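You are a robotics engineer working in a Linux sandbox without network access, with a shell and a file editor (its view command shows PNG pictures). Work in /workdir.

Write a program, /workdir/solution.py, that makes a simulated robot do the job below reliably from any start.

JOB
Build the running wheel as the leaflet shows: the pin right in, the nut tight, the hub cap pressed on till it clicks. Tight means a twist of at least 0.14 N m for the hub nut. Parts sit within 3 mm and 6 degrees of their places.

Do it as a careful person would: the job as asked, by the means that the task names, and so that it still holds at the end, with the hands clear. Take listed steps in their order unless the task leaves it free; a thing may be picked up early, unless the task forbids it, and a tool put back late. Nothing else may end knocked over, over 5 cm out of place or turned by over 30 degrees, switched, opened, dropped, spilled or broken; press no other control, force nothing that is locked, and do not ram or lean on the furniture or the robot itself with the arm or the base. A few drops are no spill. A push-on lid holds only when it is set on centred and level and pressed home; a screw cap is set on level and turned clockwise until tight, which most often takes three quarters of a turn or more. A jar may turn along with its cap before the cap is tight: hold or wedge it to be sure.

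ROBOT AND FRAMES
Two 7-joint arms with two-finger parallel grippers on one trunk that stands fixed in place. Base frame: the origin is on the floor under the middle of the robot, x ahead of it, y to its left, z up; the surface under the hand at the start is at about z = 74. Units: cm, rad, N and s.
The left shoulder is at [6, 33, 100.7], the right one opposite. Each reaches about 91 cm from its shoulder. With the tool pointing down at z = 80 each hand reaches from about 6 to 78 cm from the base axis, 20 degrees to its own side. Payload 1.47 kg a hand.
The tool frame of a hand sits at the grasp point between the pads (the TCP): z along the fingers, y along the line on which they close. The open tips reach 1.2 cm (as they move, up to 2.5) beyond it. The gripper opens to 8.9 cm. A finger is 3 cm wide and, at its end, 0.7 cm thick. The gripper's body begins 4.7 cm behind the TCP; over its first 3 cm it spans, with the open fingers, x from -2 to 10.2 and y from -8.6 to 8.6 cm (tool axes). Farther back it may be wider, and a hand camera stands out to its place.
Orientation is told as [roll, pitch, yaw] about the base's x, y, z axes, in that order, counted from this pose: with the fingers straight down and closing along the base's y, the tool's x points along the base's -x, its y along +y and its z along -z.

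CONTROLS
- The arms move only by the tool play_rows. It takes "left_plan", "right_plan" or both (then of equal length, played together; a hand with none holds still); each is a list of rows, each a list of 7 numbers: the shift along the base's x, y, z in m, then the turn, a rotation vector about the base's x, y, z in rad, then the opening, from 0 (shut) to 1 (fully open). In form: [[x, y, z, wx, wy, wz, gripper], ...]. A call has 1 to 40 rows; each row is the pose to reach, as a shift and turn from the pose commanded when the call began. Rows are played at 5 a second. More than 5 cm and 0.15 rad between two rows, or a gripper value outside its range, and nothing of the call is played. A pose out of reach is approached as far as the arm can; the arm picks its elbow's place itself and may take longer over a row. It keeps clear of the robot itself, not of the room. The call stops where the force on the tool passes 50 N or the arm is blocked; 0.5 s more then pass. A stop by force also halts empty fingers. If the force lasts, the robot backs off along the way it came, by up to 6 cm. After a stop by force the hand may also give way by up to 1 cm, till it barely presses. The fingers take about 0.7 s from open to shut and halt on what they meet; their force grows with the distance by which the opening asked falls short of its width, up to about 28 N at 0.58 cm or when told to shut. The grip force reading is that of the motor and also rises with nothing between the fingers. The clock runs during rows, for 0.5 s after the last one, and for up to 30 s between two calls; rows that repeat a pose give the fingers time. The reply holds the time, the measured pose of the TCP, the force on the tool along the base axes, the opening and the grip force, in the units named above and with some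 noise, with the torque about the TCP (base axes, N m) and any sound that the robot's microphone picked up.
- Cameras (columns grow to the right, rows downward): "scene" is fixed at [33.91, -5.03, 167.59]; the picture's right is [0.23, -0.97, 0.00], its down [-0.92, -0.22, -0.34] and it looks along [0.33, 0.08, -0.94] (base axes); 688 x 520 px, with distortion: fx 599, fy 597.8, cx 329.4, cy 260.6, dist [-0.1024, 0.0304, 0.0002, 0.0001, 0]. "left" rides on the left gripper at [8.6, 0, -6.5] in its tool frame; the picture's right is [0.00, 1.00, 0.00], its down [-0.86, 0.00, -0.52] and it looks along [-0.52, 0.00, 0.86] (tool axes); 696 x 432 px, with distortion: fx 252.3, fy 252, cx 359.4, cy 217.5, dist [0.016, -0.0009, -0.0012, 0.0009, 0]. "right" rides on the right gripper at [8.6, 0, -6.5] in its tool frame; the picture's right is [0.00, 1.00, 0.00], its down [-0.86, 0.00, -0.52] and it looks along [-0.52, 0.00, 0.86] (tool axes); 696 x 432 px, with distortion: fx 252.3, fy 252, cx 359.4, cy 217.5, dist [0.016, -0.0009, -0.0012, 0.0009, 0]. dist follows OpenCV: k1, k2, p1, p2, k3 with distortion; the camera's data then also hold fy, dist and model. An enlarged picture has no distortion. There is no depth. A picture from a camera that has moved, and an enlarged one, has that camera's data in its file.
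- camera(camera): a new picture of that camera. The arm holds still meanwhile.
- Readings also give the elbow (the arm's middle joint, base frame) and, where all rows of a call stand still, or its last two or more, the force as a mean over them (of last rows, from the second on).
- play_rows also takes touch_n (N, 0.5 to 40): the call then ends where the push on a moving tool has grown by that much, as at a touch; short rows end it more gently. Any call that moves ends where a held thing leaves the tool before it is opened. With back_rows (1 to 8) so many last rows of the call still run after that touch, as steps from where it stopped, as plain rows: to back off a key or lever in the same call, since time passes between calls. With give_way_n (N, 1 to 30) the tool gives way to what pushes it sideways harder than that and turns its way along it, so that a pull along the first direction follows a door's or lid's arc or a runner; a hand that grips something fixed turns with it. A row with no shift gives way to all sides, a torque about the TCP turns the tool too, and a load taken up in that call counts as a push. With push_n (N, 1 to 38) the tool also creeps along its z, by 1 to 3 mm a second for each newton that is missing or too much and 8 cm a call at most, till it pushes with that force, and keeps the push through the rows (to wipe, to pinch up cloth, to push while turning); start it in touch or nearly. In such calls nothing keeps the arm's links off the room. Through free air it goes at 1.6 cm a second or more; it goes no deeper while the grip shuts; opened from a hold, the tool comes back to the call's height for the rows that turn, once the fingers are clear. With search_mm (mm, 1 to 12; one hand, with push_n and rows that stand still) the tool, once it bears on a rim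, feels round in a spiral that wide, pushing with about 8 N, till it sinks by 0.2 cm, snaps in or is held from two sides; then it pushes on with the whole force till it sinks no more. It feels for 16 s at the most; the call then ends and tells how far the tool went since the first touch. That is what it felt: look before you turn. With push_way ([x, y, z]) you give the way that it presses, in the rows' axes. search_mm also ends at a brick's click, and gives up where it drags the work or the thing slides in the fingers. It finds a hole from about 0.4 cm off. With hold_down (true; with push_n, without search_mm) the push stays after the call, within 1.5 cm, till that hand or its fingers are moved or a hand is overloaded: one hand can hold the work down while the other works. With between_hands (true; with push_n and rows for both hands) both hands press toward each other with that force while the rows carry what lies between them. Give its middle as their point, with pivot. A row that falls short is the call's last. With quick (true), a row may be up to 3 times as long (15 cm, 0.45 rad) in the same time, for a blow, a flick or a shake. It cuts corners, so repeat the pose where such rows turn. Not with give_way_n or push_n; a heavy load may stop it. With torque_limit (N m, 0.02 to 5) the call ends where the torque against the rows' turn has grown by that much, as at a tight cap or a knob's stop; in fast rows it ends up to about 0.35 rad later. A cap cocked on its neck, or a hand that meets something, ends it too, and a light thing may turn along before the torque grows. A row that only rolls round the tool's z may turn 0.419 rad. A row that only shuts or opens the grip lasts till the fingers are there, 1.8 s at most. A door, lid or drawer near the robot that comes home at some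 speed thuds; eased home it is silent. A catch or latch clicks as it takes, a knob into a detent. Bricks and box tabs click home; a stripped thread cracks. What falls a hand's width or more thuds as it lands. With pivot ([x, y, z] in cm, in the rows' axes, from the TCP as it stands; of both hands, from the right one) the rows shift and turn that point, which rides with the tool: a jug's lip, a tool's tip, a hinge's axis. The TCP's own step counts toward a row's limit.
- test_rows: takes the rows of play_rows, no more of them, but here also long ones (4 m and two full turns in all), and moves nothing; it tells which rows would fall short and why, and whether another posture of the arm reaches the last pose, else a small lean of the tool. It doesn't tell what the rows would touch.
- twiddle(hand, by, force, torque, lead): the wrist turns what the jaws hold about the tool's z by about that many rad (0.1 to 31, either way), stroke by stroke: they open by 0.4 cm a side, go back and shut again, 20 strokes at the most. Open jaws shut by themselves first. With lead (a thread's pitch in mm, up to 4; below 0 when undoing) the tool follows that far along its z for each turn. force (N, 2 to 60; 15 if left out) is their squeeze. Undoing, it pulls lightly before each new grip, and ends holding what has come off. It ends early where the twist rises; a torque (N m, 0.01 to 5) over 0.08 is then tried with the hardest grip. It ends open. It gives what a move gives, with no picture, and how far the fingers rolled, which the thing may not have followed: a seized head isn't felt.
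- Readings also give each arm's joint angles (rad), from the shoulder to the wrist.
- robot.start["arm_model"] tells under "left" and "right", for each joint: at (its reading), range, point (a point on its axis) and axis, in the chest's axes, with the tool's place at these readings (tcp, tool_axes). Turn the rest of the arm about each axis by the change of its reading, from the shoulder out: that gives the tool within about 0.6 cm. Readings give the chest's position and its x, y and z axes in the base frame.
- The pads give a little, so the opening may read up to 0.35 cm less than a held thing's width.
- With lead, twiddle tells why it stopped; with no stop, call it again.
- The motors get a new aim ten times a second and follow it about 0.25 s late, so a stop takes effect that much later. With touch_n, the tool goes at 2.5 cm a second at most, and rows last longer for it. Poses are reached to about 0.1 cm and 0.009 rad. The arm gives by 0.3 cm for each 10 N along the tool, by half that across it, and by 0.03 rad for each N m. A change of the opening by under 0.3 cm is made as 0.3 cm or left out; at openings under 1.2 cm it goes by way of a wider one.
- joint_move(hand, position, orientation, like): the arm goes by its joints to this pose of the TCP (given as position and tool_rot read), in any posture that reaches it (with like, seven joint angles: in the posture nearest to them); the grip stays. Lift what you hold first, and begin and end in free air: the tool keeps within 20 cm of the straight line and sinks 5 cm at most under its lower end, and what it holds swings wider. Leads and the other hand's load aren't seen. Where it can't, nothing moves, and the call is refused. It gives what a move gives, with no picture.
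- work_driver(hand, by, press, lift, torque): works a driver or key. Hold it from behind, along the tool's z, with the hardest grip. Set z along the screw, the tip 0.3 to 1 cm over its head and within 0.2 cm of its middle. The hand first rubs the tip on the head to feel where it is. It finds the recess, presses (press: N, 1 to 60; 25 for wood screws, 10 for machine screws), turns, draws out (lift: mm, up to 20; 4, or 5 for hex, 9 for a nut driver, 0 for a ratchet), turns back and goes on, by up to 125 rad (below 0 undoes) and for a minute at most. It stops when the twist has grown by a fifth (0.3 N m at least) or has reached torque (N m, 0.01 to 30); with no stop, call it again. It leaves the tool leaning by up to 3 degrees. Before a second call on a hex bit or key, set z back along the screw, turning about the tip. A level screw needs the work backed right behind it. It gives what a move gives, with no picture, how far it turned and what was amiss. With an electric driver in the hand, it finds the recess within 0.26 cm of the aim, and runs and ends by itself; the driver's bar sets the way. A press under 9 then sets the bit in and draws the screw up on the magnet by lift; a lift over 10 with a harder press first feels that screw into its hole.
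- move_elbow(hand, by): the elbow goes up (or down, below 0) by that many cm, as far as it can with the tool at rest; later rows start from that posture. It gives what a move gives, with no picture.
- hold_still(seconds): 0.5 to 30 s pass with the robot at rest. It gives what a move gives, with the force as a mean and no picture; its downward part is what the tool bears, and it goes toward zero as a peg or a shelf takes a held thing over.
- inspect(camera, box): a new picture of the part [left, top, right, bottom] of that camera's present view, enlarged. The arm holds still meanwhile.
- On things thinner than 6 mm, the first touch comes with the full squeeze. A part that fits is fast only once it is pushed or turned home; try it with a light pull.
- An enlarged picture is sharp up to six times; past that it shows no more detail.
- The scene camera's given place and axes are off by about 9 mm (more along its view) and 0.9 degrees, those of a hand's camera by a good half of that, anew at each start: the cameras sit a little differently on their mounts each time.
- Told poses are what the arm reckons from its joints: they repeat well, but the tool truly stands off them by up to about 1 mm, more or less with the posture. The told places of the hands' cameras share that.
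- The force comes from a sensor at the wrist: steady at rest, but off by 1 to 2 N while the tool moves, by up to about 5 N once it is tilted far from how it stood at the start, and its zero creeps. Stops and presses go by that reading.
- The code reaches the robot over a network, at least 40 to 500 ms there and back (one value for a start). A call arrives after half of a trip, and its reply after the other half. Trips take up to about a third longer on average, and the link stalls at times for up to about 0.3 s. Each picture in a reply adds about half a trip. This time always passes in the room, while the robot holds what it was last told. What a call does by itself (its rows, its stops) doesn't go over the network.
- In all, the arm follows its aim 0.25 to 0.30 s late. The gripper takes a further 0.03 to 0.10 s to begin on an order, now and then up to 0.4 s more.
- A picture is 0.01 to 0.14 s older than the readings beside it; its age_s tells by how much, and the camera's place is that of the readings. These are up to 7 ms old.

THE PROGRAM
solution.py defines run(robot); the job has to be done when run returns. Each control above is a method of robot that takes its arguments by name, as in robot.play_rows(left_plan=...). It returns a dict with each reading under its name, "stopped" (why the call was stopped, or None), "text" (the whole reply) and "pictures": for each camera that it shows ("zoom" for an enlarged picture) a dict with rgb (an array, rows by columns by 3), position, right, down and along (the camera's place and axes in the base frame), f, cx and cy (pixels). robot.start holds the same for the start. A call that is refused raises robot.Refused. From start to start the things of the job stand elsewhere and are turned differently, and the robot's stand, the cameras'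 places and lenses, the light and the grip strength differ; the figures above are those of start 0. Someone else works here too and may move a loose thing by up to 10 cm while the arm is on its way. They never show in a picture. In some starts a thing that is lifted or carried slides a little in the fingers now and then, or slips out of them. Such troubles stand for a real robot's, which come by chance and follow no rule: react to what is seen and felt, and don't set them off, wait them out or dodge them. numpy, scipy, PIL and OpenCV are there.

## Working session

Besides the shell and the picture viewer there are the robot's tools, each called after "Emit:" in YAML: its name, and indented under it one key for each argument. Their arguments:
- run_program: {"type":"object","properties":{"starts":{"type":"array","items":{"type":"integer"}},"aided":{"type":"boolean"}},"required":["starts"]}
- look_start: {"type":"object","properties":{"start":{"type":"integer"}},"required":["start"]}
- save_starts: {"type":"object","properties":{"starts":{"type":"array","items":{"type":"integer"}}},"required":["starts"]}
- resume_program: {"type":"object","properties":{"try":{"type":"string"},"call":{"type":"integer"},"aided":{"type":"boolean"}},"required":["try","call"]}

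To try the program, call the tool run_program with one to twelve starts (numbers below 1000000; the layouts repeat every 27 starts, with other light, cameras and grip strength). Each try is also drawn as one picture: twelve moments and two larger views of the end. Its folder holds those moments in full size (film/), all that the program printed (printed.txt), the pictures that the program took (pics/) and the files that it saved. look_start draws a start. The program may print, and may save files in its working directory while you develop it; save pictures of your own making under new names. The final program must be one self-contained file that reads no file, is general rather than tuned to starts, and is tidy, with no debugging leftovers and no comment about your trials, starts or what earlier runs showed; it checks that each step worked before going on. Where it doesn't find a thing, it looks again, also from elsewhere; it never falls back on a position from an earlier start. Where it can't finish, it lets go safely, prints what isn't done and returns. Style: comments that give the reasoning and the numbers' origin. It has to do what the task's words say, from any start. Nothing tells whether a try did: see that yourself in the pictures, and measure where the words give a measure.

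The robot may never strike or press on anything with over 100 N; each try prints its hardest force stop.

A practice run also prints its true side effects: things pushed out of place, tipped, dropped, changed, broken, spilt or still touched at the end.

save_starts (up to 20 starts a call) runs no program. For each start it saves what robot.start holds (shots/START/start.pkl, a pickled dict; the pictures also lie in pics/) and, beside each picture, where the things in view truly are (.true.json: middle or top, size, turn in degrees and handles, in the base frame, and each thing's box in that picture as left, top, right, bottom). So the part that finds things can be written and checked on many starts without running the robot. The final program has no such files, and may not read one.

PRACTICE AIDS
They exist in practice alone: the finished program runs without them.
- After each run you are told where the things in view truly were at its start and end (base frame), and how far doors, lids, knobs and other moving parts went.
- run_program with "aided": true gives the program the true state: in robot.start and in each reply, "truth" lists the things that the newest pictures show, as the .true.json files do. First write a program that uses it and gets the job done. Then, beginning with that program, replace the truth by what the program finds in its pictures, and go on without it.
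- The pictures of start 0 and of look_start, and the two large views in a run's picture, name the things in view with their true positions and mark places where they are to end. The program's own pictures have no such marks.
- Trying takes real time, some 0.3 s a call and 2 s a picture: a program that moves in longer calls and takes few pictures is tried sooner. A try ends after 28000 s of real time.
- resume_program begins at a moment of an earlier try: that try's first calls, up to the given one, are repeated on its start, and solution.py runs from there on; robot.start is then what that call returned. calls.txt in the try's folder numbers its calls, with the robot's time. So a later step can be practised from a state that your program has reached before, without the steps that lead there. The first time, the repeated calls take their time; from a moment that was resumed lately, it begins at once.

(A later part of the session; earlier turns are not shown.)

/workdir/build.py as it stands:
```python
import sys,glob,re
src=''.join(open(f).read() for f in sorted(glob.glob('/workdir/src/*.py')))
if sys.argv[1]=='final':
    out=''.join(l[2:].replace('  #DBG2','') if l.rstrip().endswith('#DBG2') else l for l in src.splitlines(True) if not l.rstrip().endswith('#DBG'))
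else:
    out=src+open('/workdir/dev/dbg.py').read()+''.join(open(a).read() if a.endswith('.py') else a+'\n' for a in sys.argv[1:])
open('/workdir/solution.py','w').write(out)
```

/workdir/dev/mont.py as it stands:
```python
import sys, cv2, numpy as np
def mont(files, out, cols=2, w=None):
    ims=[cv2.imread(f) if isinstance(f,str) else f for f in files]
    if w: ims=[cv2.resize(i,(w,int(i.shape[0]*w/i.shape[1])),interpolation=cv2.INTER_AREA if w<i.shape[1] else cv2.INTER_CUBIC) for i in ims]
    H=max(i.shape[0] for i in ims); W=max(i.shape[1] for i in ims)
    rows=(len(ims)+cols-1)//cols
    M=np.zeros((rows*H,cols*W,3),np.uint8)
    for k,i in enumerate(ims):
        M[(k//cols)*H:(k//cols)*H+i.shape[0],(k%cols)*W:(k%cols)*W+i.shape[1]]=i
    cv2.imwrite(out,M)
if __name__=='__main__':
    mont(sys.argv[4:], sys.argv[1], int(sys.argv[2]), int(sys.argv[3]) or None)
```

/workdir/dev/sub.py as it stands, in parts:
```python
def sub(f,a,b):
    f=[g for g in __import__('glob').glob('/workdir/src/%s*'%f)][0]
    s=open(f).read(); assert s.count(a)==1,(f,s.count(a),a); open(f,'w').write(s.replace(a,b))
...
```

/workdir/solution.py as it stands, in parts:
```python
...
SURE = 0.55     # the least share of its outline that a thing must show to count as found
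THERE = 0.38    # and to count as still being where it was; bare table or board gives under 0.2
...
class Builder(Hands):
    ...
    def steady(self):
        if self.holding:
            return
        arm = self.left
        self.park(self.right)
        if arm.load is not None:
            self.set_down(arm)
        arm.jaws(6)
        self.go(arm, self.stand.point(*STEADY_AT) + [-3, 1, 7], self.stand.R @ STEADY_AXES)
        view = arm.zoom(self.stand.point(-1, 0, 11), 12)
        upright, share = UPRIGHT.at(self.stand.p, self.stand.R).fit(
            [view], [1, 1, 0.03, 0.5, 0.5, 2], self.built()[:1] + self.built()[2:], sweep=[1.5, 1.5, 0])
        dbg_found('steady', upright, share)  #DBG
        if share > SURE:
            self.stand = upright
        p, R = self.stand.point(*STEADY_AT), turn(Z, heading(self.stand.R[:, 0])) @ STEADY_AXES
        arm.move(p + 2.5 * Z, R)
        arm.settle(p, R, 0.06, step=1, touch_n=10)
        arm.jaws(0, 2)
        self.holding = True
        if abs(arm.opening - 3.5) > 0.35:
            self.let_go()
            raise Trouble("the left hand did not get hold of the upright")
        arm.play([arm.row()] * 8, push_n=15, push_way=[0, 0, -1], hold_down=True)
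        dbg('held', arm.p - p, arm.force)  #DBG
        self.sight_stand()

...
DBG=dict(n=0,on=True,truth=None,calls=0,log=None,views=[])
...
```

```bash
cd /workdir && cat src/40_handle.py dev/dbg.py dev/lay.py dev/lib.py
```

```text
# ---------------------------------------------------------------- picking up and putting down

# A grip: what it costs, the tool's axes, the point between the pads, how far the fingertips reach past
# that point, and the width there.
Grip = collections.namedtuple("Grip", "cost R point depth width")


def off_centre(yaw):
    """The cost of a heading: nothing where the wrist is in the middle of its range."""
    return abs((yaw + 160) % 360 - 180) / 10


def squared(load):
    """A load, in the tool frame, once the pads have centred it and turned it square to themselves."""
    square = frame(Y, load.R[:, 2] * [1, 0, 1])
    return load.at(load.p * [1, 0, 1], square @ turn(Z, 180 * (load.R[1, 1] < 0)))


def fitting_grips(thing):
    """Grips from which a part can go straight to its place."""
    if thing.name == "upright":
        # 3 cm below the axle, leaning 10 degrees so that the hand's body clears the axle's tip.
        yield Grip(0, thing.R @ turn(Y, -10) @ LEVEL, thing.point(0, 0, 9.4), 0.15, 3.6)
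    elif thing.name == "pin":
        # By the head, leaning back over it: at the socket the hand then keeps clear of upright and left hand.
        axis = thing.R[:, 2]
        level = frame(np.cross(axis, Z), -across(Z, axis))
        for lean, along, depth in itertools.product((26, 22), (0.3, 0, -0.3), (0.4, 0.25, 0.1, 0)):
            yield Grip(26 - lean - 10 * along - 40 * depth, level @ turn(Y, -lean),
                       thing.p - along * axis, depth, 1.6)
    elif angle(thing.R[:, 2], Z) < 30:
        # Along the axis, as deep as may be, but short of the face that a nut, cap or drum is to seat with.
        height, width, deepest = {"washer": (0, 2.57, 0.5), "spacer": (0, 1.59, 0.5), "bearing": (0, 2.18, 0.6),
                                  "nut": (0, 2.9, 0.5), "cap": (0, 1.78, 0.4), "drum": (1, 3.34, 0.45)}[thing.name]
        for yaw, depth in itertools.product(range(-180, 180, 10), np.arange(deepest, 0.05, -0.13)):
            yield Grip(off_centre(yaw) + 60 * (deepest - depth), frame(-turn(Z, yaw) @ Y, -thing.R[:, 2]),
                       thing.point(0, 0, height), depth, width)


def moving_grips(thing):
    """Grips good enough to move a small part to a better place, standing it up on the way if need be."""
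    if thing.name == "pin":
        axis = thing.R[:, 2]
        for side, along, lean in itertools.product((1, -1), (2.8, 3.6, 4.4, 5.2, 0), (0, 15)):
            for depth in (0.3, 0.2) if along else (0.5, 0.3):
                yaw = heading(side * axis)
                yield Grip(off_centre(yaw) + lean + 3 * abs(along - 2) - 40 * depth, leaning(yaw, lean),
                           thing.p - along * axis, depth, 0.6 if along else 1.6)
        return
    top, width = thing.R[:, 2], 2 * thing.solids[0].radii[0]
    tipped = 7 < angle(top, Z) < 173
    for yaw in (heading(top), heading(-top)) if tipped else range(-180, 180, 15):
        for lean, aside, depth in itertools.product(range(-30, 46, 5 if tipped else 10), (0, 0.7), (0.55, 0.42, 0.3, 0.12)):
            R = leaning(yaw, lean)
            # A leaning finger reaches deeper if the part is held near its lower corner.
            point = thing.p + np.sign(lean) * aside * R[:, 0]
            yield Grip(off_centre(yaw) + 0.3 * abs(lean) + 1.5 * righting(top @ R)[1] + 8 * aside - 60 * depth,
                       R, point, depth, width)


def righting(top):
    """The lean at which a part, with its top end this way in the tool frame, stands most nearly upright,
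    and by how many degrees it still misses. The camera and the hand's box limit the lean near the table."""
    wanted = (np.degrees(np.arctan2(top[0], -top[2])) + 167) % 360 - 167
    lean = float(np.clip(wanted, -25, 50))
    return lean, angle(leaning(0, lean) @ top, Z)


class Hands(Bench):
    def plan_grip(self, arm, thing, grips):
        """The cheapest grip that is free and in reach, as the tool's pose, the opening to come in with and
        the part's width; or None. Close quarters cost extra, since they leave less room for error."""
        obstacles = [other for other in self.obstacles(arm, thing) if other.distance(thing.p) < 30]
        options = [(grip.cost + extra, k, grip, gap, margin) for k, grip in enumerate(grips)
                   for extra, gap, margin in ((0, 1.4, 0.35), (25, 0.7, 0.12))]
        reached = {}
        for _, _, grip, gap, margin in sorted(options):
            p = grip.point + (grip.depth - fingertips(grip.width)) * grip.R[:, 2]
            skin = np.concatenate([arm.skin(grip.width), arm.skin(grip.width + gap)])
            skin = (skin + margin * np.sign(skin) * [1, 1, 0]) @ grip.R.T
            key, back = grip.R.round(3).tobytes(), 7 * grip.R[:, 2]
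            if reached.get(key, True) and all(clearance(p - k * back + skin, obstacles) > 0.06 for k in (0, 0.2, 0.5)):
                reached[key] = all(arm.posture(place, grip.R) is not None for place in (p, p - back))
                if reached[key]:
                    dbg('grip', thing.name, 'z', grip.R[:, 2], 'y', grip.R[:, 1], 'depth', grip.depth, 'gap', gap)  #DBG
                    return p, grip.R, grip.width + gap, grip.width
        return None

    def take(self, arm, thing, plan):
        """Grip a thing and lift it. It is looked at once more from just above: that takes out the arm's own
        error in this posture, and shows whether it still lies there."""
        p, R, opening, width = plan
        self.use(arm)
        arm.jaws(opening)
        self.go(arm, p - 7 * R[:, 2], R)
        middle, size, _ = close_up(thing)
        view = arm.zoom(middle, 0.8 * size)
        seen, share = thing.fit([view], [0.4, 0.4, 0.02, 0, 0, 1.5], self.neighbours(thing), sweep=[0.5, 0.5, 0])
        dbg_found('above', seen, share)  #DBG
        if share < THERE:
            raise Trouble("the %s is not where it was" % thing.name)
        change = seen.R @ thing.R.T
        p, R = seen.p + change @ (p - thing.p), change @ R
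        self.update(thing, seen)
        arm.move(p - 3.5 * R[:, 2], R)
        if arm.settle(p, R, 0.06, step=1, touch_n=8)["stopped"] and norm(arm.p - p) > 0.25:
            arm.move(p - 7 * R[:, 2], R)
            raise Trouble("the fingers met something on the way to the %s" % thing.name)
        arm.jaws(0, 2)
        if not -0.45 < arm.opening - width < 0.2:
            arm.jaws(opening)
            arm.move(p - 7 * R[:, 2], R)
            raise Trouble("the fingers did not close on the %s" % thing.name)
        self.update(seen)
        arm.load = squared(seen.within(arm.p, arm.R))
        arm.shift(1.5 * Z, 0.5)
        arm.shift(6.5 * Z, 2)
        self.check_load(arm)

    def check_load(self, arm, view=None):
        """See how the load sits in the fingers now. The pads fix it across them, but it may have slid along
        them or turned about the line between them. One picture hardly tells how far away it is, so a slide
        is taken to be either downhill or along the fingers."""
        if arm.opening < 0.2:
            self.lost(arm)
        held, pads = arm.held(), arm.p + (fingertips(arm.opening) - 0.5) * arm.R[:, 2]
        # Where to aim, the picture's size, the longest slide looked for, and the slack at right angles to it.
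        middle, size, longest, aside = {"upright": ((-2, 0, 7), 17, 5, 0.2), "pin": ((0, 0, -3), 9, 1.4, 0.1),
                                        "drum": ((0, 0, 1.6), 20, 1, 0.03)}.get(held.name, ((0, 0, 0), 4.5, 1.2, 0.02))
        view, fits = view or arm.zoom(held.point(*middle), size), []
        ways = [arm.R[:, 2]] * (angle(arm.R[:, 2], -Z) > 20) + [-Z]
        for tilt, way, slide in [(0, -Z, 0)] + list(itertools.product((0, 4, -4, 9, -9, 16, -16), ways, [longest / 2 + 0.4])):
            axes = frame(arm.R[:, 1], across(way, arm.R[:, 1]))
            start = held.within(pads, np.eye(3)).carried(pads + max(slide - 0.8, 0) * axes[:, 2], turn(arm.R[:, 1], tilt))
            seen, share = start.fit([view], [aside, 0.03, 0.1 + slide, 0.3, 4, 0.3], about=pads, axes=axes,
                                    sweep=[0, 0, slide] if slide else None)
            # Unmoved is likelier, and a small part's tilt shows too little to be believed lightly.
            share += 0.05 * (not slide) - 0.05 / size * angle(seen.R[:, 2], held.R[:, 2])
            fits.append((seen.merit([view], share), share, seen))
            _, share, seen = max(fits, key=lambda fit: fit[0])
            if share > 0.8 and way[2] == -1:
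                break
        dbg_load(arm, seen, share, len(fits))  #DBG
        if share < SURE:
            self.set_down(arm)
            raise Trouble("the %s sat badly in the fingers" % held.name)
        arm.load = seen.within(arm.p, arm.R)

    def lost(self, arm):
        """What has left the fingers is looked for first below them."""
        thing, arm.load = arm.held(), None
        place = close_up(thing)[0] * [1, 1, 0] + (TABLE_Z + PATCH[thing.name][2]) * Z
        self.things.insert(0, rough_pose(thing, place, unit(across(thing.R[:, 2], Z) + 1e-3 * X)))
        raise Trouble("the %s slipped out of the fingers" % thing.name)

    def free_spots(self, arm, radius):
        """Bare places on the table between the robot and the board, nearest to the right hand's work first."""
        edge = self.board.point(-14.5, 0, 0)
        spots = [np.array([edge[0] - radius - gap, edge[1] + y, TABLE_Z])
                 for y in ((3, 6, 9, 12) if radius > 9 else (-14, -19, -9, -24, -4, 3)) for gap in (0.6, 3, 6)]
        return [spot for spot in spots
                if clearance(spot + Tube(radius + 0.3, (0.1, 4)).skin(0.5), self.things + self.fixed[1:] + self.built()) > 0]

    def set_down(self, arm):
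        """Put the load down on a free spot: a round part as near upright as the hand can turn it, the pin level."""
        load = arm.load
        if load.name == "pin":
            lean = min(range(-30, 31), key=lambda lean: abs((leaning(0, lean) @ load.R)[2, 2] - 0.07))
        else:
            lean = righting(-load.R[:, 0] if load.name == "upright" else load.R[:, 2])[0]
        for spot, yaw in itertools.product(self.free_spots(arm, {"drum": 9.5, "upright": 8, "pin": 7.5}.get(load.name, 5)),
                                           (0, 40, -40, 90, -90, 140, -140, 180)):
            R = leaning(yaw, lean)
            skin = arm.skin() @ R.T
            p = spot - R @ close_up(load)[0] * [1, 1, 0] - Z * (skin[:, 2].min() - 0.05)
            if (clearance(p + skin, self.obstacles(arm, TABLE)) > (0.3 if load.name == "drum" else 0.8)
                    and all(arm.posture(p + rise * Z, R) is not None for rise in (0, 7))):
                try:
                    self.go(arm, p + 7 * Z, R)
                except NoWay:
                    continue
                arm.move(p + 1.2 * Z, R)
                arm.move(p, R, step=0.25, touch_n=4)
                self.things.insert(0, arm.held())
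                arm.load = None
                arm.jaws(arm.opening + 1.2, 4)
                arm.shift(7 * Z, 2)
                return
        raise Trouble("there is no free spot for the %s" % load.name)

    def relocate(self, thing):
        grips = list((fitting_grips if thing.name in ("drum", "upright") else moving_grips)(thing))
        first = self.nearer(thing.p)
        for arm in first, first, self.left if first is self.right else self.right:
            self.use(arm)
            plan = self.plan_grip(arm, thing, grips)
            if plan:
                self.take(arm, thing, plan)
                return self.set_down(arm)
            self.let_go()
        self.nudge(first, thing)

    def nudge(self, arm, thing):
        """Shove a thing that no grip can get at 3 cm into the open, with the flat of the shut fingers."""
        self.use(arm)
        obstacles = [other for other in self.obstacles(arm, thing) if other.distance(thing.p) < 30]
        radius = close_up(thing)[1] / 2 if thing.name in ("drum", "upright") else thing.solids[0].radii[0]
        around, skin = circle(radius + 2, 0)[:, 0], arm.skin(0)

        def crowding(yaw):
            places = thing.p + np.array([1, 2, 3])[:, None, None] * (turn(Z, yaw) @ X) + around
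            return sum(np.count_nonzero(other.distance(places) < 0) for other in obstacles)

        for yaw, rise in itertools.product(sorted(range(0, 360, 15), key=crowding), (-0.3, 0, 0.3)):
            way, R = turn(Z, yaw) @ X, leaning(min(yaw + 90, yaw - 90, key=off_centre), 0)
            p = thing.p - (radius + 1.1) * way + (rise + fingertips(0)) * Z     # a finger is 0.75 thick
            if (all(clearance(p + k * way + skin @ R.T, obstacles) > 0.1 for k in (0, 1, 2, 3.4))
                    and thing.distance(p + skin @ R.T).min() > 0.1 and arm.posture(p + 7 * Z, R) is not None):
                dbg('nudge', thing.name, yaw, rise)  #DBG
                arm.jaws(0)
                self.go(arm, p + 7 * Z, R)
                arm.move(p + 1.8 * Z, R)
                if not arm.settle(p, R, 0.06, step=0.5, touch_n=5)["stopped"]:
                    arm.shift(3.4 * way, 0.2, touch_n=8)
                    self.update(thing, thing.at(thing.p + 3 * way))
                arm.shift(7 * Z, 2)
                arm.jaws(4)
                return
        raise Trouble("neither hand can get at the %s" % thing.name)

    def recover(self):
        """After a failed step: draw the hands back into free air, and note what has left the fingers."""
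        for arm in [self.right] + [self.left] * (not self.holding):
            if arm.load is not None and arm.opening < 0.2:
                with contextlib.suppress(Trouble):
                    self.lost(arm)
            if clearance(arm.p + arm.skin() @ arm.R.T, self.obstacles(arm)) < 2:
                arm.shift(-6 * arm.R[:, 2] if arm.load is None or arm.R[2, 2] > -0.1 else 6 * Z, 1, touch_n=15)
        if self.left.load is not None:
            self.set_down(self.left)


# ---- dev hooks
import pickle, os, sys, time, traceback, warnings
warnings.filterwarnings('ignore')
np.set_printoptions(precision=2, suppress=True, linewidth=200)
DBG=dict(n=0,on=True,truth=None,calls=0,log=None,views=[])
def dbg(*a):
    s=' '.join(('%.2f'%x if isinstance(x,float) else str(x)) for x in a)
    if DBG.get('echo'): print(s)
    else:
        with open('log.txt','a') as f: f.write('[%s] %s\n'%(DBG.get('rob') and DBG['rob'].n,s))
def dbg_reply(arm,r):
    if r.get('truth'): DBG['truth']=r['truth']
    if DBG.get('rob') is None: return
    t=[l for l in r['text'].split('\n') if not l.startswith(('left_','right_','chest','time','left joints','right joints','stops so'))]; L=' Lp%s LF%s'%(np.array(r['left_position']),np.array(r['left_wrist_force'])) if arm.side=='right' else ''
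    with open('moves.txt','a') as f: f.write('[%d] %.1f %s p%s z%s y%s op %.2f F%s T%s q%s el%s %s\n'%(DBG['rob'].n,r['time'],arm.side[0],arm.p,arm.R[:,2],arm.R[:,1],arm.opening,arm.force,np.array(r[arm.side+'_torque']),arm.q,r[arm.side+'_elbow'],L+' | '.join(t)))
def dbg_view(arm,v):
    if DBG.get('rob') is None: return
    v.n=DBG['rob'].n
    pickle.dump(dict(side=arm.side,p=arm.p,R=arm.R,op=arm.opening,C=v.C,Rc=v.R,f=v.f,c=v.c,dist=v.dist,screens=[(t.name,t.p,t.R) for t in v.screens]),open('v%03d.pkl'%v.n,'wb'))
def dbg_draw(parts,gamma=.7):
    ims={}
    for view,image,E in parts:
        if view not in ims: ims[view]=np.ascontiguousarray((255*np.clip(view.rgb[...,::-1]/255,0,1)**gamma).astype(np.uint8))
        for u in view.pixel(E[:,0]): cv2.circle(ims[view],tuple(np.round(np.clip(u,-9999,9999)*8).astype(int)),9,(255,0,255),-1,cv2.LINE_AA,3)
    return ims
def dbg_fit(views,edges,pose,share):
    parts=[(v,None,edges(v,*pose)) for v in views]
    DBG['last']=parts
    if DBG.get('rob') is None: return
    for v,im in dbg_draw(parts).items():
        n=getattr(v,'n',0)
        if share>=DBG.setdefault('best',{}).get(n,-1):
            DBG['best'][n]=share
            cv2.putText(im,'%d %.2f'%(n,share),(5,22),0,.7,(0,255,255),2); cv2.imwrite('f%03d.jpg'%n,im)
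class Counted:
    def __init__(s,robot,n=0): s._r=robot; s.n=n; s.start=robot.start; s.Refused=robot.Refused; DBG['rob']=s
    def __getattr__(s,k):
        f=getattr(s._r,k)
        def g(**kw):
            t0=time.time(); r=f(**kw); s.n+=1; DBG['dt']=(t0-DBG.get('t',t0),time.time()-t0); DBG['t']=time.time(); open('wall.txt','a').write('%d %s %.1f %.1f %s\n'%(s.n,k,*DBG['dt'],r.get('time')))
            if r.get('truth'): DBG['truth']=r['truth']
            return r
        return g
def truth(name): return [t for t in DBG['truth'] if t['name']==name]
def load_view(d,n):
    import glob
    m=pickle.load(open('%s/v%03d.pkl'%(d,n),'rb')); k=sorted(glob.glob(d+'/v*.pkl'),key=lambda s:int(s.split('/v')[-1][:-4])); ps=sorted(glob.glob(d+'/pics/*_zoom.png'),key=lambda s:int(s.split('/')[-1].split('_')[0])); f=ps[k.index('%s/v%03d.pkl'%(d,n))-len(k)]
    v=View(dict(rgb=cv2.imread(f)[...,::-1],f=m['f'][0],fy=m['f'][1],cx=m['c'][0],cy=m['c'][1],dist=m['dist']),m['C'],m['Rc']); v.m=m; v.n=n
    sh={t.name:t for t in [WASHER,SPACER,BEARING,NUT,CAP,PIN,DRUM,UPRIGHT]}; sh['fingers']=Thing('fingers',hand_shape(round(10*m['op']))[0].solids[:4])
    v.screens=[sh[k].at(p,R) for k,p,R in m.get('screens',[('fingers',m['p'],m['R'])])]
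    return v
def dbg_mask(name,mask): DBG['mask']=mask
def true_pose_err(th):
    T=[t for t in (DBG['truth'] or []) if th.name in t['name'].split()[-1]]
    if not T: return ''
    c={'pin':(0,0,-3.1),'foot':(-4,0,1.2),'upright':(-3.2,0,7.3),'drum':(0,0,3.1)}.get(th.name,(0,0,0)); c=th.point(*c)
    t=min(T,key=lambda t:norm(c-t['centre'])); return 'err %s (true tilt %s yaw %s)'%(c-t['centre'],t.get('tilt'),t.get('yaw'))
def dbg_found(what,th,share):
    a=th.R[:,2]; dbg(what,th.name,th.p,'tilt %.1f yaw %.1f'%(angle(a,Z),np.degrees(np.arctan2(*((a if angle(a,Z)>10 else th.R[:,0])[1::-1])))),'share',share,true_pose_err(th))
def dbg_things(ts): dbg('survey',' '.join('%s(%.0f,%.0f)'%(t.name,*t.p[:2]) for t in ts))
def dbg_load(arm,seen,share,n):
    a=seen.within(arm.p,arm.R); dbg('load',a.name,a.p,'moved',a.p-arm.load.p,'turned',np.degrees(rotvec(a.R@arm.load.R.T)),'share',share,'op',arm.opening,'n',n)
import json,glob,numpy as np
def layout(s):
    T={}
    for f in glob.glob('/workdir/shots/%d/pics/*.true.json'%s):
        for t in json.load(open(f))['things']:
            if 'centre' in t: T.setdefault(t['name'],t)
    return T
def board(T):
    for k,o in (('running wheel work board',(0,0)),('wheel foot',(1,0)),('wheel upright',(.7,-13.5)),('laundry basket',(10,-49.3))):
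        if k in T: return np.r_[np.array(T[k]['centre'][:2])-o,0]
if __name__=='__main__':
  for s in range(27):
    T=layout(s); B=board(T); o='%2d B(%d,%.0f)'%(s,B[0],B[1])
    for k in ('axle spacer','hub cap','hub nut','locking pin','wheel drum'):
        t=T.get(k)
        o+=' | %s'%k.split()[1][:3]+('%5.1f %5.1f %4.1f'%tuple(np.array(t['centre'])-B)+(' t%d'%t['tilt'] if t['tilt']>2 and k!='locking pin' else '')+(' y%d'%t['yaw'] if k=='locking pin' else '') if t else ' --')
    print(o)
import glob as _g
exec(''.join(open(f).read() for f in sorted(_g.glob('/workdir/src/*.py')))+open('/workdir/dev/dbg.py').read())
DBG['echo']=True
from mont import mont
class Fake(Arm):
    def __init__(s,vs,side): s.vs=list(vs); s.side=side; s.camera_at,s.camera_axes=CAMERA_AT,CAMERA_AXES
    def enlarge(s,box): return s.vs.pop(0)
def dataset(st):
    d='runs/020_start%d'%st; arms={}; DBG['echo']=False
    for side,ns in (('right',(4,5)),('left',(7,8))):
        arms[side]=a=Fake([load_view(d,n) for n in ns],side); a.calibrate()
    DBG['echo']=True
    meta,T=pickle.load(open(d+'/meta.pkl','rb')); out=[]
    for n,name,t in meta:
        v=load_view(d,n); v.C,v.R=arms[v.m['side']].eye(v.m['p'],v.m['R']); out.append((v,name,t))
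    return out,T
exec(open('/workdir/dev/e5.py').read())
def offline(path):
    class Rb: Refused=KeyError
    r=Rb(); r.start=pickle.load(open('/workdir/shots/0/start.pkl','rb')); b=restore(r,path); DBG['rob']=None
    for a in b.left,b.right: put(a,*b.rest_pose(a)); a.opening=a.grip
    return b
def put(a,p,R): a.p,a.R=np.array(p,float),R; a.q=a.posture(a.p,R)
```

```bash
cd /workdir && cat src/25_shapes.py src/28_poses.py
```

```text
# ---------------------------------------------------------------- shapes

class Box:
    def __init__(self, x, y, z):
        self.low, self.high = np.sort(np.array([x, y, z], float), 1).T

    def distance(self, points):
        """Below zero inside; outside it is never more than the true distance."""
        return np.maximum(self.low - points, points - self.high).max(-1)

    def lines(self, eye=None, step=0.3):
        corners = np.array(list(itertools.product(*zip(self.low, self.high))))
        return [segment(a, b, n=int(min(4 + norm(a - b) / step, 40))) for a, b in itertools.combinations(corners, 2)
                if np.count_nonzero(a - b) == 1]

    def skin(self, step):
        sides = [np.linspace(a, b, 2 + int((b - a) / step)) for a, b in zip(self.low, self.high)]
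        points = np.stack(np.meshgrid(*sides), -1).reshape(-1, 3)
        return points[self.distance(points) > -1e-6]


class Tube:
    """A cylinder or cone about the line from `at` along `axis`, between two heights on it."""

    def __init__(self, radii, heights, hole=-9.0, at=(0, 0, 0), axis=Z):
        self.radii, self.heights, self.hole = np.broadcast_to(radii, 2), np.array(heights, float), hole
        self.at, self.axis = np.array(at, float), axis

    def distance(self, points):
        h = (points - self.at) @ self.axis
        r = np.sqrt(np.maximum(((points - self.at) ** 2).sum(-1) - h * h, 0))
        return np.maximum(np.maximum(self.heights[0] - h, h - self.heights[1]),
                          np.maximum(r - np.interp(h, self.heights, self.radii), self.hole - r))

    def lines(self, eye):
        """The two straight sides of its silhouette, if it shows any from there."""
        toward, (r, r2), (h, h2) = eye - self.at, self.radii, self.heights
        aside = across(toward, self.axis)
        cosine = (r + (r2 - r) * (toward @ self.axis - h) / (h2 - h)) / (norm(aside) + 1e-9)
        if abs(cosine) >= 1:
            return []
        outs = [rotation(self.axis * side * np.arccos(cosine)) @ unit(aside) for side in (-1, 1)]
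        n = min(2 + int(7 * (h2 - h) * norm(aside) / norm(toward)), 30)
        return [segment(self.at + h * self.axis + r * out, self.at + h2 * self.axis + r2 * out, n=n) for out in outs]

    def skin(self, step):
        return np.concatenate([circle(np.interp(h, self.heights, self.radii), h, self.at, self.axis, step)[:, 0]
                               for h in np.linspace(*self.heights, 2 + int(np.ptp(self.heights) / step))])


class Thing:
    """A rigid thing at the pose (p, R): solids, and further edges that show on them, in its own frame."""

    def __init__(self, name, solids, marks=(), p=np.zeros(3), R=np.eye(3)):
        self.name, self.solids, self.marks, self.p, self.R = name, list(solids), list(marks), np.array(p, float), R

    def at(self, p, R=None):
        return Thing(self.name, self.solids, self.marks, p, self.R if R is None else R)

    def carried(self, p, R):
        """Where it is, if its pose is told in the frame (p, R)."""
        return self.at(p + R @ self.p, R @ self.R)

    def within(self, p, R):
        """Its pose, told in the frame (p, R)."""
        return self.at((self.p - p) @ R, R.T @ self.R)

    def point(self, *local):
        return self.p + self.R @ np.array(local, float)

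    def distance(self, points):
        local = (points - self.p) @ self.R
        return functools.reduce(np.minimum, (solid.distance(local) for solid in self.solids), np.full(local.shape[:-1], 99))

    def skin(self, step=0.5):
        return self.p + np.concatenate([solid.skin(step) for solid in self.solids]) @ self.R.T

    def outline(self, view, others=()):
        """The edges that a camera sees of it, past itself and past other things."""
        eye = (view.C - self.p) @ self.R
        lines = self.p + np.concatenate(self.marks + [l for solid in self.solids for l in solid.lines(eye)]) @ self.R.T
        start, way = lines[:, :1], unit(view.C - lines[:, :1])
        seen = self.distance(start + way * np.geomspace(0.05, 12, 36)[:, None]).min(1) > -0.012
        for other in [*others, *(screen for screen in view.screens if screen.name != self.name)]:
            seen &= other.distance(start + way * np.arange(0.3, min(norm(eye) - 3, 20), 0.3)[:, None]).min(1, initial=1) > 0.03
        return lines[seen] if seen.any() else lines[:1]

    def fit(self, views, slack, others=(), about=None, **options):
        """The thing moved onto its edges in these views, and the share of its outline that was found.
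        The slack is that of the point `about`, or else of its origin."""
        options["image"] = {"pin": lambda view: view.dulled(self.point(0, 0, -4)),
                            "hole": lambda view: view.tones.mean(2)}.get(self.name)
        start = (self.p if about is None else about, np.eye(3))
        local = self.within(*start)
        pose, share = locate(views, lambda view, p, R: local.carried(p, R).outline(view, others), start, slack, **options)
        return local.carried(*pose), share

    def merit(self, views, share):
        """A figure by which to choose among fitted poses. Even a wrong pose finds faint edges for a third of
        its outline and more, so the contrast that the outline accounts for is counted too."""
        contrast = 0
        for view in views:
            outline = self.outline(view)
            uv, normal = normals(view, outline[None])
            length = np.linalg.norm(view.pixel(outline[:, 1]) - uv[0], axis=1)
            contrast += strength(sample(view.tones, uv - 1.5 * normal) - sample(view.tones, uv + 1.5 * normal))[0] @ length
        return (share - 0.35) * np.sqrt(contrast)


ROUNDING = 0.02     # edges are rounded, so they show that far inside the sharp corner


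def ring(name, radius, height, *marks):
    """A part with an 8.5 mm bore about its z, with the origin in its middle."""
    ends = (ROUNDING - height / 2, height / 2 - ROUNDING)
    return Thing(name, [Tube(radius, ends, 0.425)], [circle(r, h) for r in (radius, 0.425, *marks) for h in ends])


# The parts, as measured in enlarged pictures. Round parts go on with their -z ahead.
WASHER = ring("washer", 1.285, 0.4)
SPACER = ring("spacer", 0.775, 1.2)
BEARING = ring("bearing", 1.07, 0.7, 0.612, 0.9)
NUT = ring("nut", 1.455, 1.4)
CAP = Thing("cap", [Tube(0.89, (-0.8, 0.5)), Tube((0.89, 0.45), (0.5, 0.8))],
            [circle(0.89, -0.8), circle(0.43, -0.8), circle(0.89, 0.5)])
PIN = Thing("pin", [Tube(0.78, (-1, 1)), Tube(0.3, (-6.8, -1)), Tube((0.17, 0.3), (-7.2, -6.8))],
            [circle(0.77, -1), circle(0.77, 0.98), circle(0.17, -7.2)])
DRUM = Thing("drum", [Tube(9.45, (0, 6.2), 9.1), Tube(9.45, (0, 0.35), 1.11), Tube(1.67, (0, 1.6), 1.11),
                      Tube(1.11, (0.4, 1.2), 0.453)],
             [circle(9.45, 0), circle(9.45, 6.2), circle(9.1, 6.2), circle(9.1, 0.35),
              circle(1.67, 1.6), circle(1.11, 1.6), circle(0.453, 1.2)])
# Where each part's bore begins and ends on its z; the drum's runs through the web between its bearing pockets.
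BORE = {"washer": (-0.2, 0.2), "spacer": (-0.6, 0.6), "bearing": (-0.35, 0.35), "drum": (0.4, 1.2),
        "nut": (-0.7, 0.7), "cap": (-0.8, 0.8)}

# Foot and upright share one frame once they are joined: its origin is the floor of the socket, z runs up
# the upright, and the axle points along -x.
FACE, AXLE_TIP, AXLE_HEIGHT = -0.7, -7.1, 12.55
SOCKET_TOP, SOCKET_SIDE, PIN_HEIGHT = 3.4, 3.2, 1.8
AXLE_END = Thing("axle", [Tube(0.4, (AXLE_TIP + 0.12, AXLE_TIP + 1.6), at=Z * AXLE_HEIGHT, axis=X)],
                 [circle(0.28, AXLE_TIP, Z * AXLE_HEIGHT, X, 0.07)])
UPRIGHT = Thing("upright", [Box((-0.66, 0.66), (-1.76, 1.76), (0.04, 14.56)),      # its edges are rounded
                            Tube(0.4, (AXLE_TIP + 0.12, FACE), at=Z * AXLE_HEIGHT, axis=X)],
                AXLE_END.marks)
FOOT = Thing("foot", [Box((-10.5, 2.5), (-7.5, 7.5), (-1, 0)),
                      Box((-1.8, 1.8), (-SOCKET_SIDE, SOCKET_SIDE), (0, SOCKET_TOP))],
             Box((-0.72, 0.72), (-1.83, 1.83), (SOCKET_TOP - 1, SOCKET_TOP)).lines()
             + [circle(0.35, side * SOCKET_SIDE, Z * PIN_HEIGHT, Y) for side in (-1, 1)])
STAND = Thing("stand", FOOT.solids + UPRIGHT.solids, UPRIGHT.marks)
# The pin's holes are all that shows well where wood lies before wood. Their z points out of the wood, and their
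# outline runs clockwise, so that only a step from dark inside to light outside counts.
HOLE = Thing("hole", [], [circle(0.34, 0, axis=-Z, step=0.07)])

# The workplace. What stands on and round the board is told from the middle of its top.
TABLE_Z, BOARD_TOP, PEG_SHOULDER = 74.0, 0.9, 0.8
TABLE = Thing("table", [Box((25, 130), (-80, 80), (0, TABLE_Z))])
BOARD = Thing("board", [Box((-14.5, 14.5), (-34, 34), (-BOARD_TOP, 0))])
FIXTURES = Thing("fixtures",
                 [Tube(0.7, (0, PEG_SHOULDER), at=(x, y, 0)) for x in (1.5, 7.5) for y in (-21.5, -28)]
                 + [Box((x - 0.5, x + 0.5), (-16.1, -10.9), (0, 1.3)) for x in (-2.55, 5.6)]      # upright's cradle
                 + [Box((-12.2, -10.2), (-11.9, -10.9), (0, 1.1)), Box((-11.7, -10.7), (-18.2, -16.8), (0, 0.4))])
KEEP_OUT = [Thing("basket and wall", [Box((-2.8, 23), (-62, -36), (-1, 7.5)), Box((0, 21), (-60, -39), (0, 11)),
                                      Box((-80, 80), (-80, -62), (-1, 90))]),
            Thing("leaflet", [Box((0, 40), (-26, 26), (-9, 0))], p=(18.6, 0, -BOARD_TOP), R=turn(Y, -55))]


def fingertips(opening):
    """How far the tips stand beyond the TCP: they swing on 5 cm links, furthest out at an opening of 2.1 cm."""
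    return np.sqrt(25 - (opening / 2 - 1.05) ** 2) - 2.47


@functools.lru_cache(None)
def hand_shape(millimetres):
    """The gripper in its tool frame at an opening, and points on its skin, closer together on the fingers."""
    half, tip = millimetres / 20, fingertips(millimetres / 10)
    fingers = [Box((-wide, wide), (side * half, side * (half + thick)), (tip - back, tip - front))
               for side in (-1, 1) for wide, thick, back, front in ((1.45, 0.75, 0.8, 0), (1.6, 1.3, 4.3, 0.8))]
    span = 5 + 0.8 * half
    body = [Box((-1.6, 1.6), (side * half, side * (half + 3.4)), (tip - 7, tip - 4.3)) for side in (-1, 1)]
    body += [Box((-2.2, 3.75), (-span, span), (-7.7, -4.7)), Box((-3.75, 3.75), (-5.2, 5.2), (-14, -7.7)),
             Box((-6.1, 0), (-3.5, 3.5), (-12.3, -8)), Box((7.3, 10.8), (-2.6, 2.6), (-10.2, -6)),     # box, camera
             Tube(4.8, (-28, -14))]
    return Thing("hand", fingers + body), np.concatenate([Thing("", fingers).skin(0.4), Thing("", body).skin(1.4)])


# ---------------------------------------------------------------- how a loose thing lies

SURE = 0.55     # the least share of its outline that a thing must show to count as found
THERE = 0.38    # and to count as still being where it was; bare table or board gives under 0.2


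def rough_pose(shape, p, way):
    """A thing's likely pose from the middle of its patch of colour and the direction of that patch's length."""
    if shape.name == "foot":
        R = frame(way * np.sign(way[1]), Z)
        return shape.at(p + R @ [4, 0, -0.6], R)
    if shape.name == "upright":
        way = way * np.sign(way[0])
        return shape.at(p - 7.3 * way - 0.4 * Z, frame(np.cross(Z, way), way))
    return shape.at(p - 3.3 * Z * (shape.name == "drum"), np.eye(3))


def close_up(thing):
    """Where to aim at a thing, how many cm the picture is to span, and from how far."""
    middle, size, distance = {"foot": ((-4, 0, 1), 22, 30), "upright": ((-2, 0, 7.5), 20, 28), "drum": ((0, 0, 3), 25, 32),
                              "pin": ((0, 0, 0), 16, 24)}.get(thing.name, ((0, 0, 0), 7, 22))
    return thing.point(*middle), size, distance


def trial_poses(guess, middle, views):
    """Groups of poses in which a thing may lie about this middle, the likelier group first."""
    if guess.name in ("foot", "upright"):
        yield [guess]
        yield [guess.at(guess.p - middle).carried(middle, turn(Z, 180))]
    elif guess.name == "drum":
        yield [guess]
        yield [guess]       # once more, free to tilt: it may rest on the board's edge
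    elif guess.name == "pin":
        # The red head is known; the shaft is tried all round it, level or sloping over an edge.
        turns = np.array([turn(Z, yaw) @ turn(Y, 90 - slope) for yaw in range(0, 360, 3) for slope in range(-16, 21, 4)])
        lines = np.concatenate([line for solid in guess.solids for line in solid.lines(-30 * X)])
        outlines = middle + np.einsum("mij,nkj->mnki", turns, lines)
        score = sum(support(view, view.tones, outlines, 0.15) for view in views)
        for _ in range(3):
            best = turns[np.argmax(score)]
            score[turns[:, :, 2] @ best[:, 2] > 0.98] = 0
            yield [guess.at(middle, best)]
    else:
        both = guess.name == "cap"      # the only one whose two ends differ
        yield [guess.at(middle, turn(Y, tilt)) for tilt in (0, 180)[:1 + both]]
        yield [guess.at(middle, turn(Z, yaw) @ turn(Y, tilt)) for tilt, yaws in (
            (90, range(0, 180 + 180 * both, 30)), (20, range(0, 360, 60)), (155, range(0, 360 * both, 60))) for yaw in yaws]


def fit_loose(guess, middle, views, others):
    """The pose that explains the most edge, and the share of the outline that it explains."""
    sweep = {"foot": [2.5, 2.5, 0], "upright": [2, 2, 1], "drum": [2.5, 2.5, 1], "pin": None}.get(guess.name, [0.8] * 3)
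    results = []
    for k, group in enumerate(trial_poses(guess, middle, views)):
        # Round parts mostly stand level. Glints can mimic a tilt, so a tilted pose has to fit clearly better.
        level = k == 0 and guess.name in BORE
        for trial in group:
            thing, share = trial.fit(views, [1, 1, 1] + [0.3 if level else 12] * 3, others, sweep=sweep)
            results.append((thing.merit(views, share + 0.13 * level), share, thing))
        _, share, thing = max(results, key=lambda result: result[0])
        if share > 0.8:
            break
    return thing, share
```

```bash
cd /workdir && cat dev/sub.py && python3 - <<'E'
import sys; sys.path.insert(0,'dev')
from sub import *
sub('50','''            if share > SURE:
                self.stand = stand
            return share > SURE''','''            found = share > (SURE + THERE) / 2      # wood on wood shows less of its outline than other parts
            if found:
                self.stand = stand
            return found''')
E
cat >> dev/e5.py <<'E'
_trr=trr
def trr(b,*names):
    if DBG['truth']: _trr(b,*names)
E
python3 build.py dev/e5.py && python3 -c "import solution" && python3 -m pyflakes solution.py 2>&1 | head; python3 dev/lay.py; ls runs/034_start7/*.pkl | grep -v '/v[0-9]'
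```

```text
def sub(f,a,b):
    f=[g for g in __import__('glob').glob('/workdir/src/%s*'%f)][0]
    s=open(f).read(); assert s.count(a)==1,(f,s.count(a),a); open(f,'w').write(s.replace(a,b))
def cut(f,a,b,new):
    f=[g for g in __import__('glob').glob('/workdir/src/%s*'%f)][0]
    s=open(f).read(); i=s.index(a); j=s.index(b,i) if b else len(s); open(f,'w').write(s[:i]+new+s[j:])
python3.13: No module named pyflakes
 0 B(63,9) | spa 10.9   2.1 75.5 | cap-14.2 -29.2 75.7 | nut -6.0 -33.7 75.6 | pin-15.9 -21.2 74.6 y-93 | dru  1.1  19.0 78.0
 1 B(63,9) | spa 11.5  -5.3 75.5 | cap-25.8 -25.2 74.8 | nut -0.9 -33.5 75.6 | pin-11.2 -15.6 76.1 y-90 | dru -4.3  22.5 78.0
 2 B(63,9) | spa 11.1 -18.4 75.5 | cap-11.3 -35.7 74.8 | nut -4.5 -28.0 75.6 | pin-10.2 -21.3 75.7 y-73 | dru  2.7  22.5 78.0
 3 B(63,14) | spa 14.0 -17.0 75.5 | cap-17.0 -26.2 74.8 t180 | nut -4.4 -25.6 75.6 | pin-11.2 -15.6 76.1 y-90 | dru -4.4  21.1 78.0
 4 B(63,4) | spa 11.7  -4.1 75.5 | cap-18.1 -28.1 74.8 | nut -6.1 -29.7 75.6 | pin-11.2 -15.6 76.1 y-90 | dru  4.1  20.5 78.0
 5 B(63,9) | spa -3.5 -18.7 75.5 | cap-17.8 -30.7 74.8 t180 | nut -2.7 -30.2 75.6 | pin-17.0 -13.0 74.6 y-69 | dru -3.7  21.7 78.0
 6 B(68,14) | spa -4.5 -21.5 75.5 | cap-13.3 -33.9 75.7 | nut -2.7 -25.2 75.6 | pin-17.4 -22.0 74.6 y75 | dru -2.3  21.8 78.0
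 7 B(68,4) | spa 12.6 -14.1 75.5 | cap-12.0 -35.9 74.8 | nut -5.5 -33.7 75.6 | pin-13.5 -20.9 75.4 y-33 | dru  5.1  22.6 78.0
 8 B(63,9) | spa 13.2 -15.4 75.5 | cap-22.1 -29.2 74.8 | nut -7.5 -35.5 74.7 | pin-15.0 -19.4 75.1 y-128 | dru -3.8  21.3 78.0
 9 B(68,9) | spa 12.0 -22.9 75.5 | cap-23.0 -26.4 74.8 | nut -6.7 -33.7 75.6 | pin-12.8 -17.4 75.5 y-111 | dru  1.0  21.5 78.0
10 B(63,9) | spa 14.4   1.4 75.5 | cap-22.1 -26.7 74.8 | nut -4.5 -28.0 75.6 | pin-15.2 -18.9 75.1 y112 | dru -2.1  21.8 78.0
11 B(68,14) | spa -4.8 -18.3 75.5 | cap-28.1 -25.1 74.8 | nut -7.4 -32.4 75.6 | pin-12.8 -21.9 75.4 y0 | dru  1.0  21.5 78.0
12 B(63,14) | spa 11.1   1.6 75.5 | cap-24.8 -26.5 74.8 | nut -4.5 -28.0 75.6 | pin-14.6 -19.4 75.2 y121 | dru  1.0  21.5 78.0
13 B(63,9) | spa 13.6  -5.0 75.5 | cap -9.7 -33.4 75.7 | nut  1.2 -32.7 75.6 | pin-13.9 -12.2 75.4 y-51 | dru  1.0  21.5 78.0
14 B(63,9) | spa 16.4 -15.4 74.8 t90 | cap-10.0 -33.4 75.7 | nut  0.2 -32.5 75.6 | pin-15.1 -21.3 75.1 y-108 | dru  4.0  22.2 78.0
15 B(63,9) | spa 16.3  -5.1 74.8 t90 | cap-12.1 -35.2 74.9 t89 | nut -6.7 -23.8 75.6 | pin-14.2 -16.4 75.3 y-141 | dru  0.5  19.1 78.0
16 B(68,9) | spa 15.9 -14.5 74.6 | cap-18.2 -26.7 74.8 | nut -1.7 -32.9 75.6 | pin-11.8 -23.1 75.5 y1 | dru  1.0  21.5 78.0
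17 B(63,9) | spa -4.5 -21.5 75.5 | cap-19.4 -31.8 74.8 | nut -6.9 -33.9 75.6 | pin-19.5 -20.7 74.6 y73 | dru  1.0  21.5 78.0
18 B(63,14) | spa 12.4  -2.6 75.5 | cap-24.2 -25.1 74.8 | nut -6.9 -29.9 75.6 | pin-15.9 -13.8 74.6 y-91 | dru  1.0  21.5 78.0
19 B(63,9) | spa 12.5 -19.5 75.5 | cap-17.4 -34.9 74.8 | nut -7.5 -26.0 75.6 | pin-18.1 -21.2 74.6 y-72 | dru  2.1  20.6 78.0
20 B(68,4) | spa -4.6 -18.6 75.5 | cap-21.0 -29.9 74.8 | nut -8.8 -23.2 75.6 | pin-15.4 -13.5 75.2 y-23 | dru -2.7  21.9 78.0
21 B(68,14) | spa -3.3 -18.7 75.5 | cap-21.8 -26.1 74.8 | nut -6.1 -28.3 75.6 | pin-17.0 -16.6 74.6 y-89 | dru  3.5  21.0 78.0
22 B(68,9) | spa 13.3 -11.7 75.5 | cap-10.3 -33.2 75.7 | nut  3.3 -32.6 75.6 | pin-17.1 -16.3 74.6 y-109 | dru -4.2  21.2 78.0
23 B(68,14) | spa  0.4 -17.6 75.5 | cap -8.9 -35.3 74.8 | nut -3.4 -30.4 75.6 | pin-15.0 -10.4 75.1 y-111 | dru  1.0  21.5 78.0
24 B(63,9) | spa -2.9 -18.2 75.5 | cap-19.6 -35.3 74.8 | nut -3.3 -23.3 75.6 | pin-18.7 -18.0 74.6 y-65 | dru  2.0  20.5 78.0
25 B(68,9) | spa 10.1   2.2 75.5 | cap-16.4 -34.4 74.8 | nut -3.0 -27.3 75.6 | pin-21.7 -17.1 74.6 y-100 | dru -4.1  22.0 78.0
26 B(68,9) | spa 13.6 -18.9 75.5 | cap-17.9 -30.9 74.8 | nut -7.5 -35.1 74.9 t20 | pin-13.1 -20.9 75.5 y-107 | dru  1.0  21.5 78.0
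runs/034_start7/s0.pkl
runs/034_start7/s1.pkl
runs/034_start7/s10.pkl
runs/034_start7/s2.pkl
runs/034_start7/s4.pkl
runs/034_start7/s5.pkl
runs/034_start7/s6.pkl
runs/034_start7/s7.pkl
runs/034_start7/s8.pkl
runs/034_start7/s9.pkl
runs/034_start7/s_cap.pkl
runs/034_start7/s_nut.pkl
```

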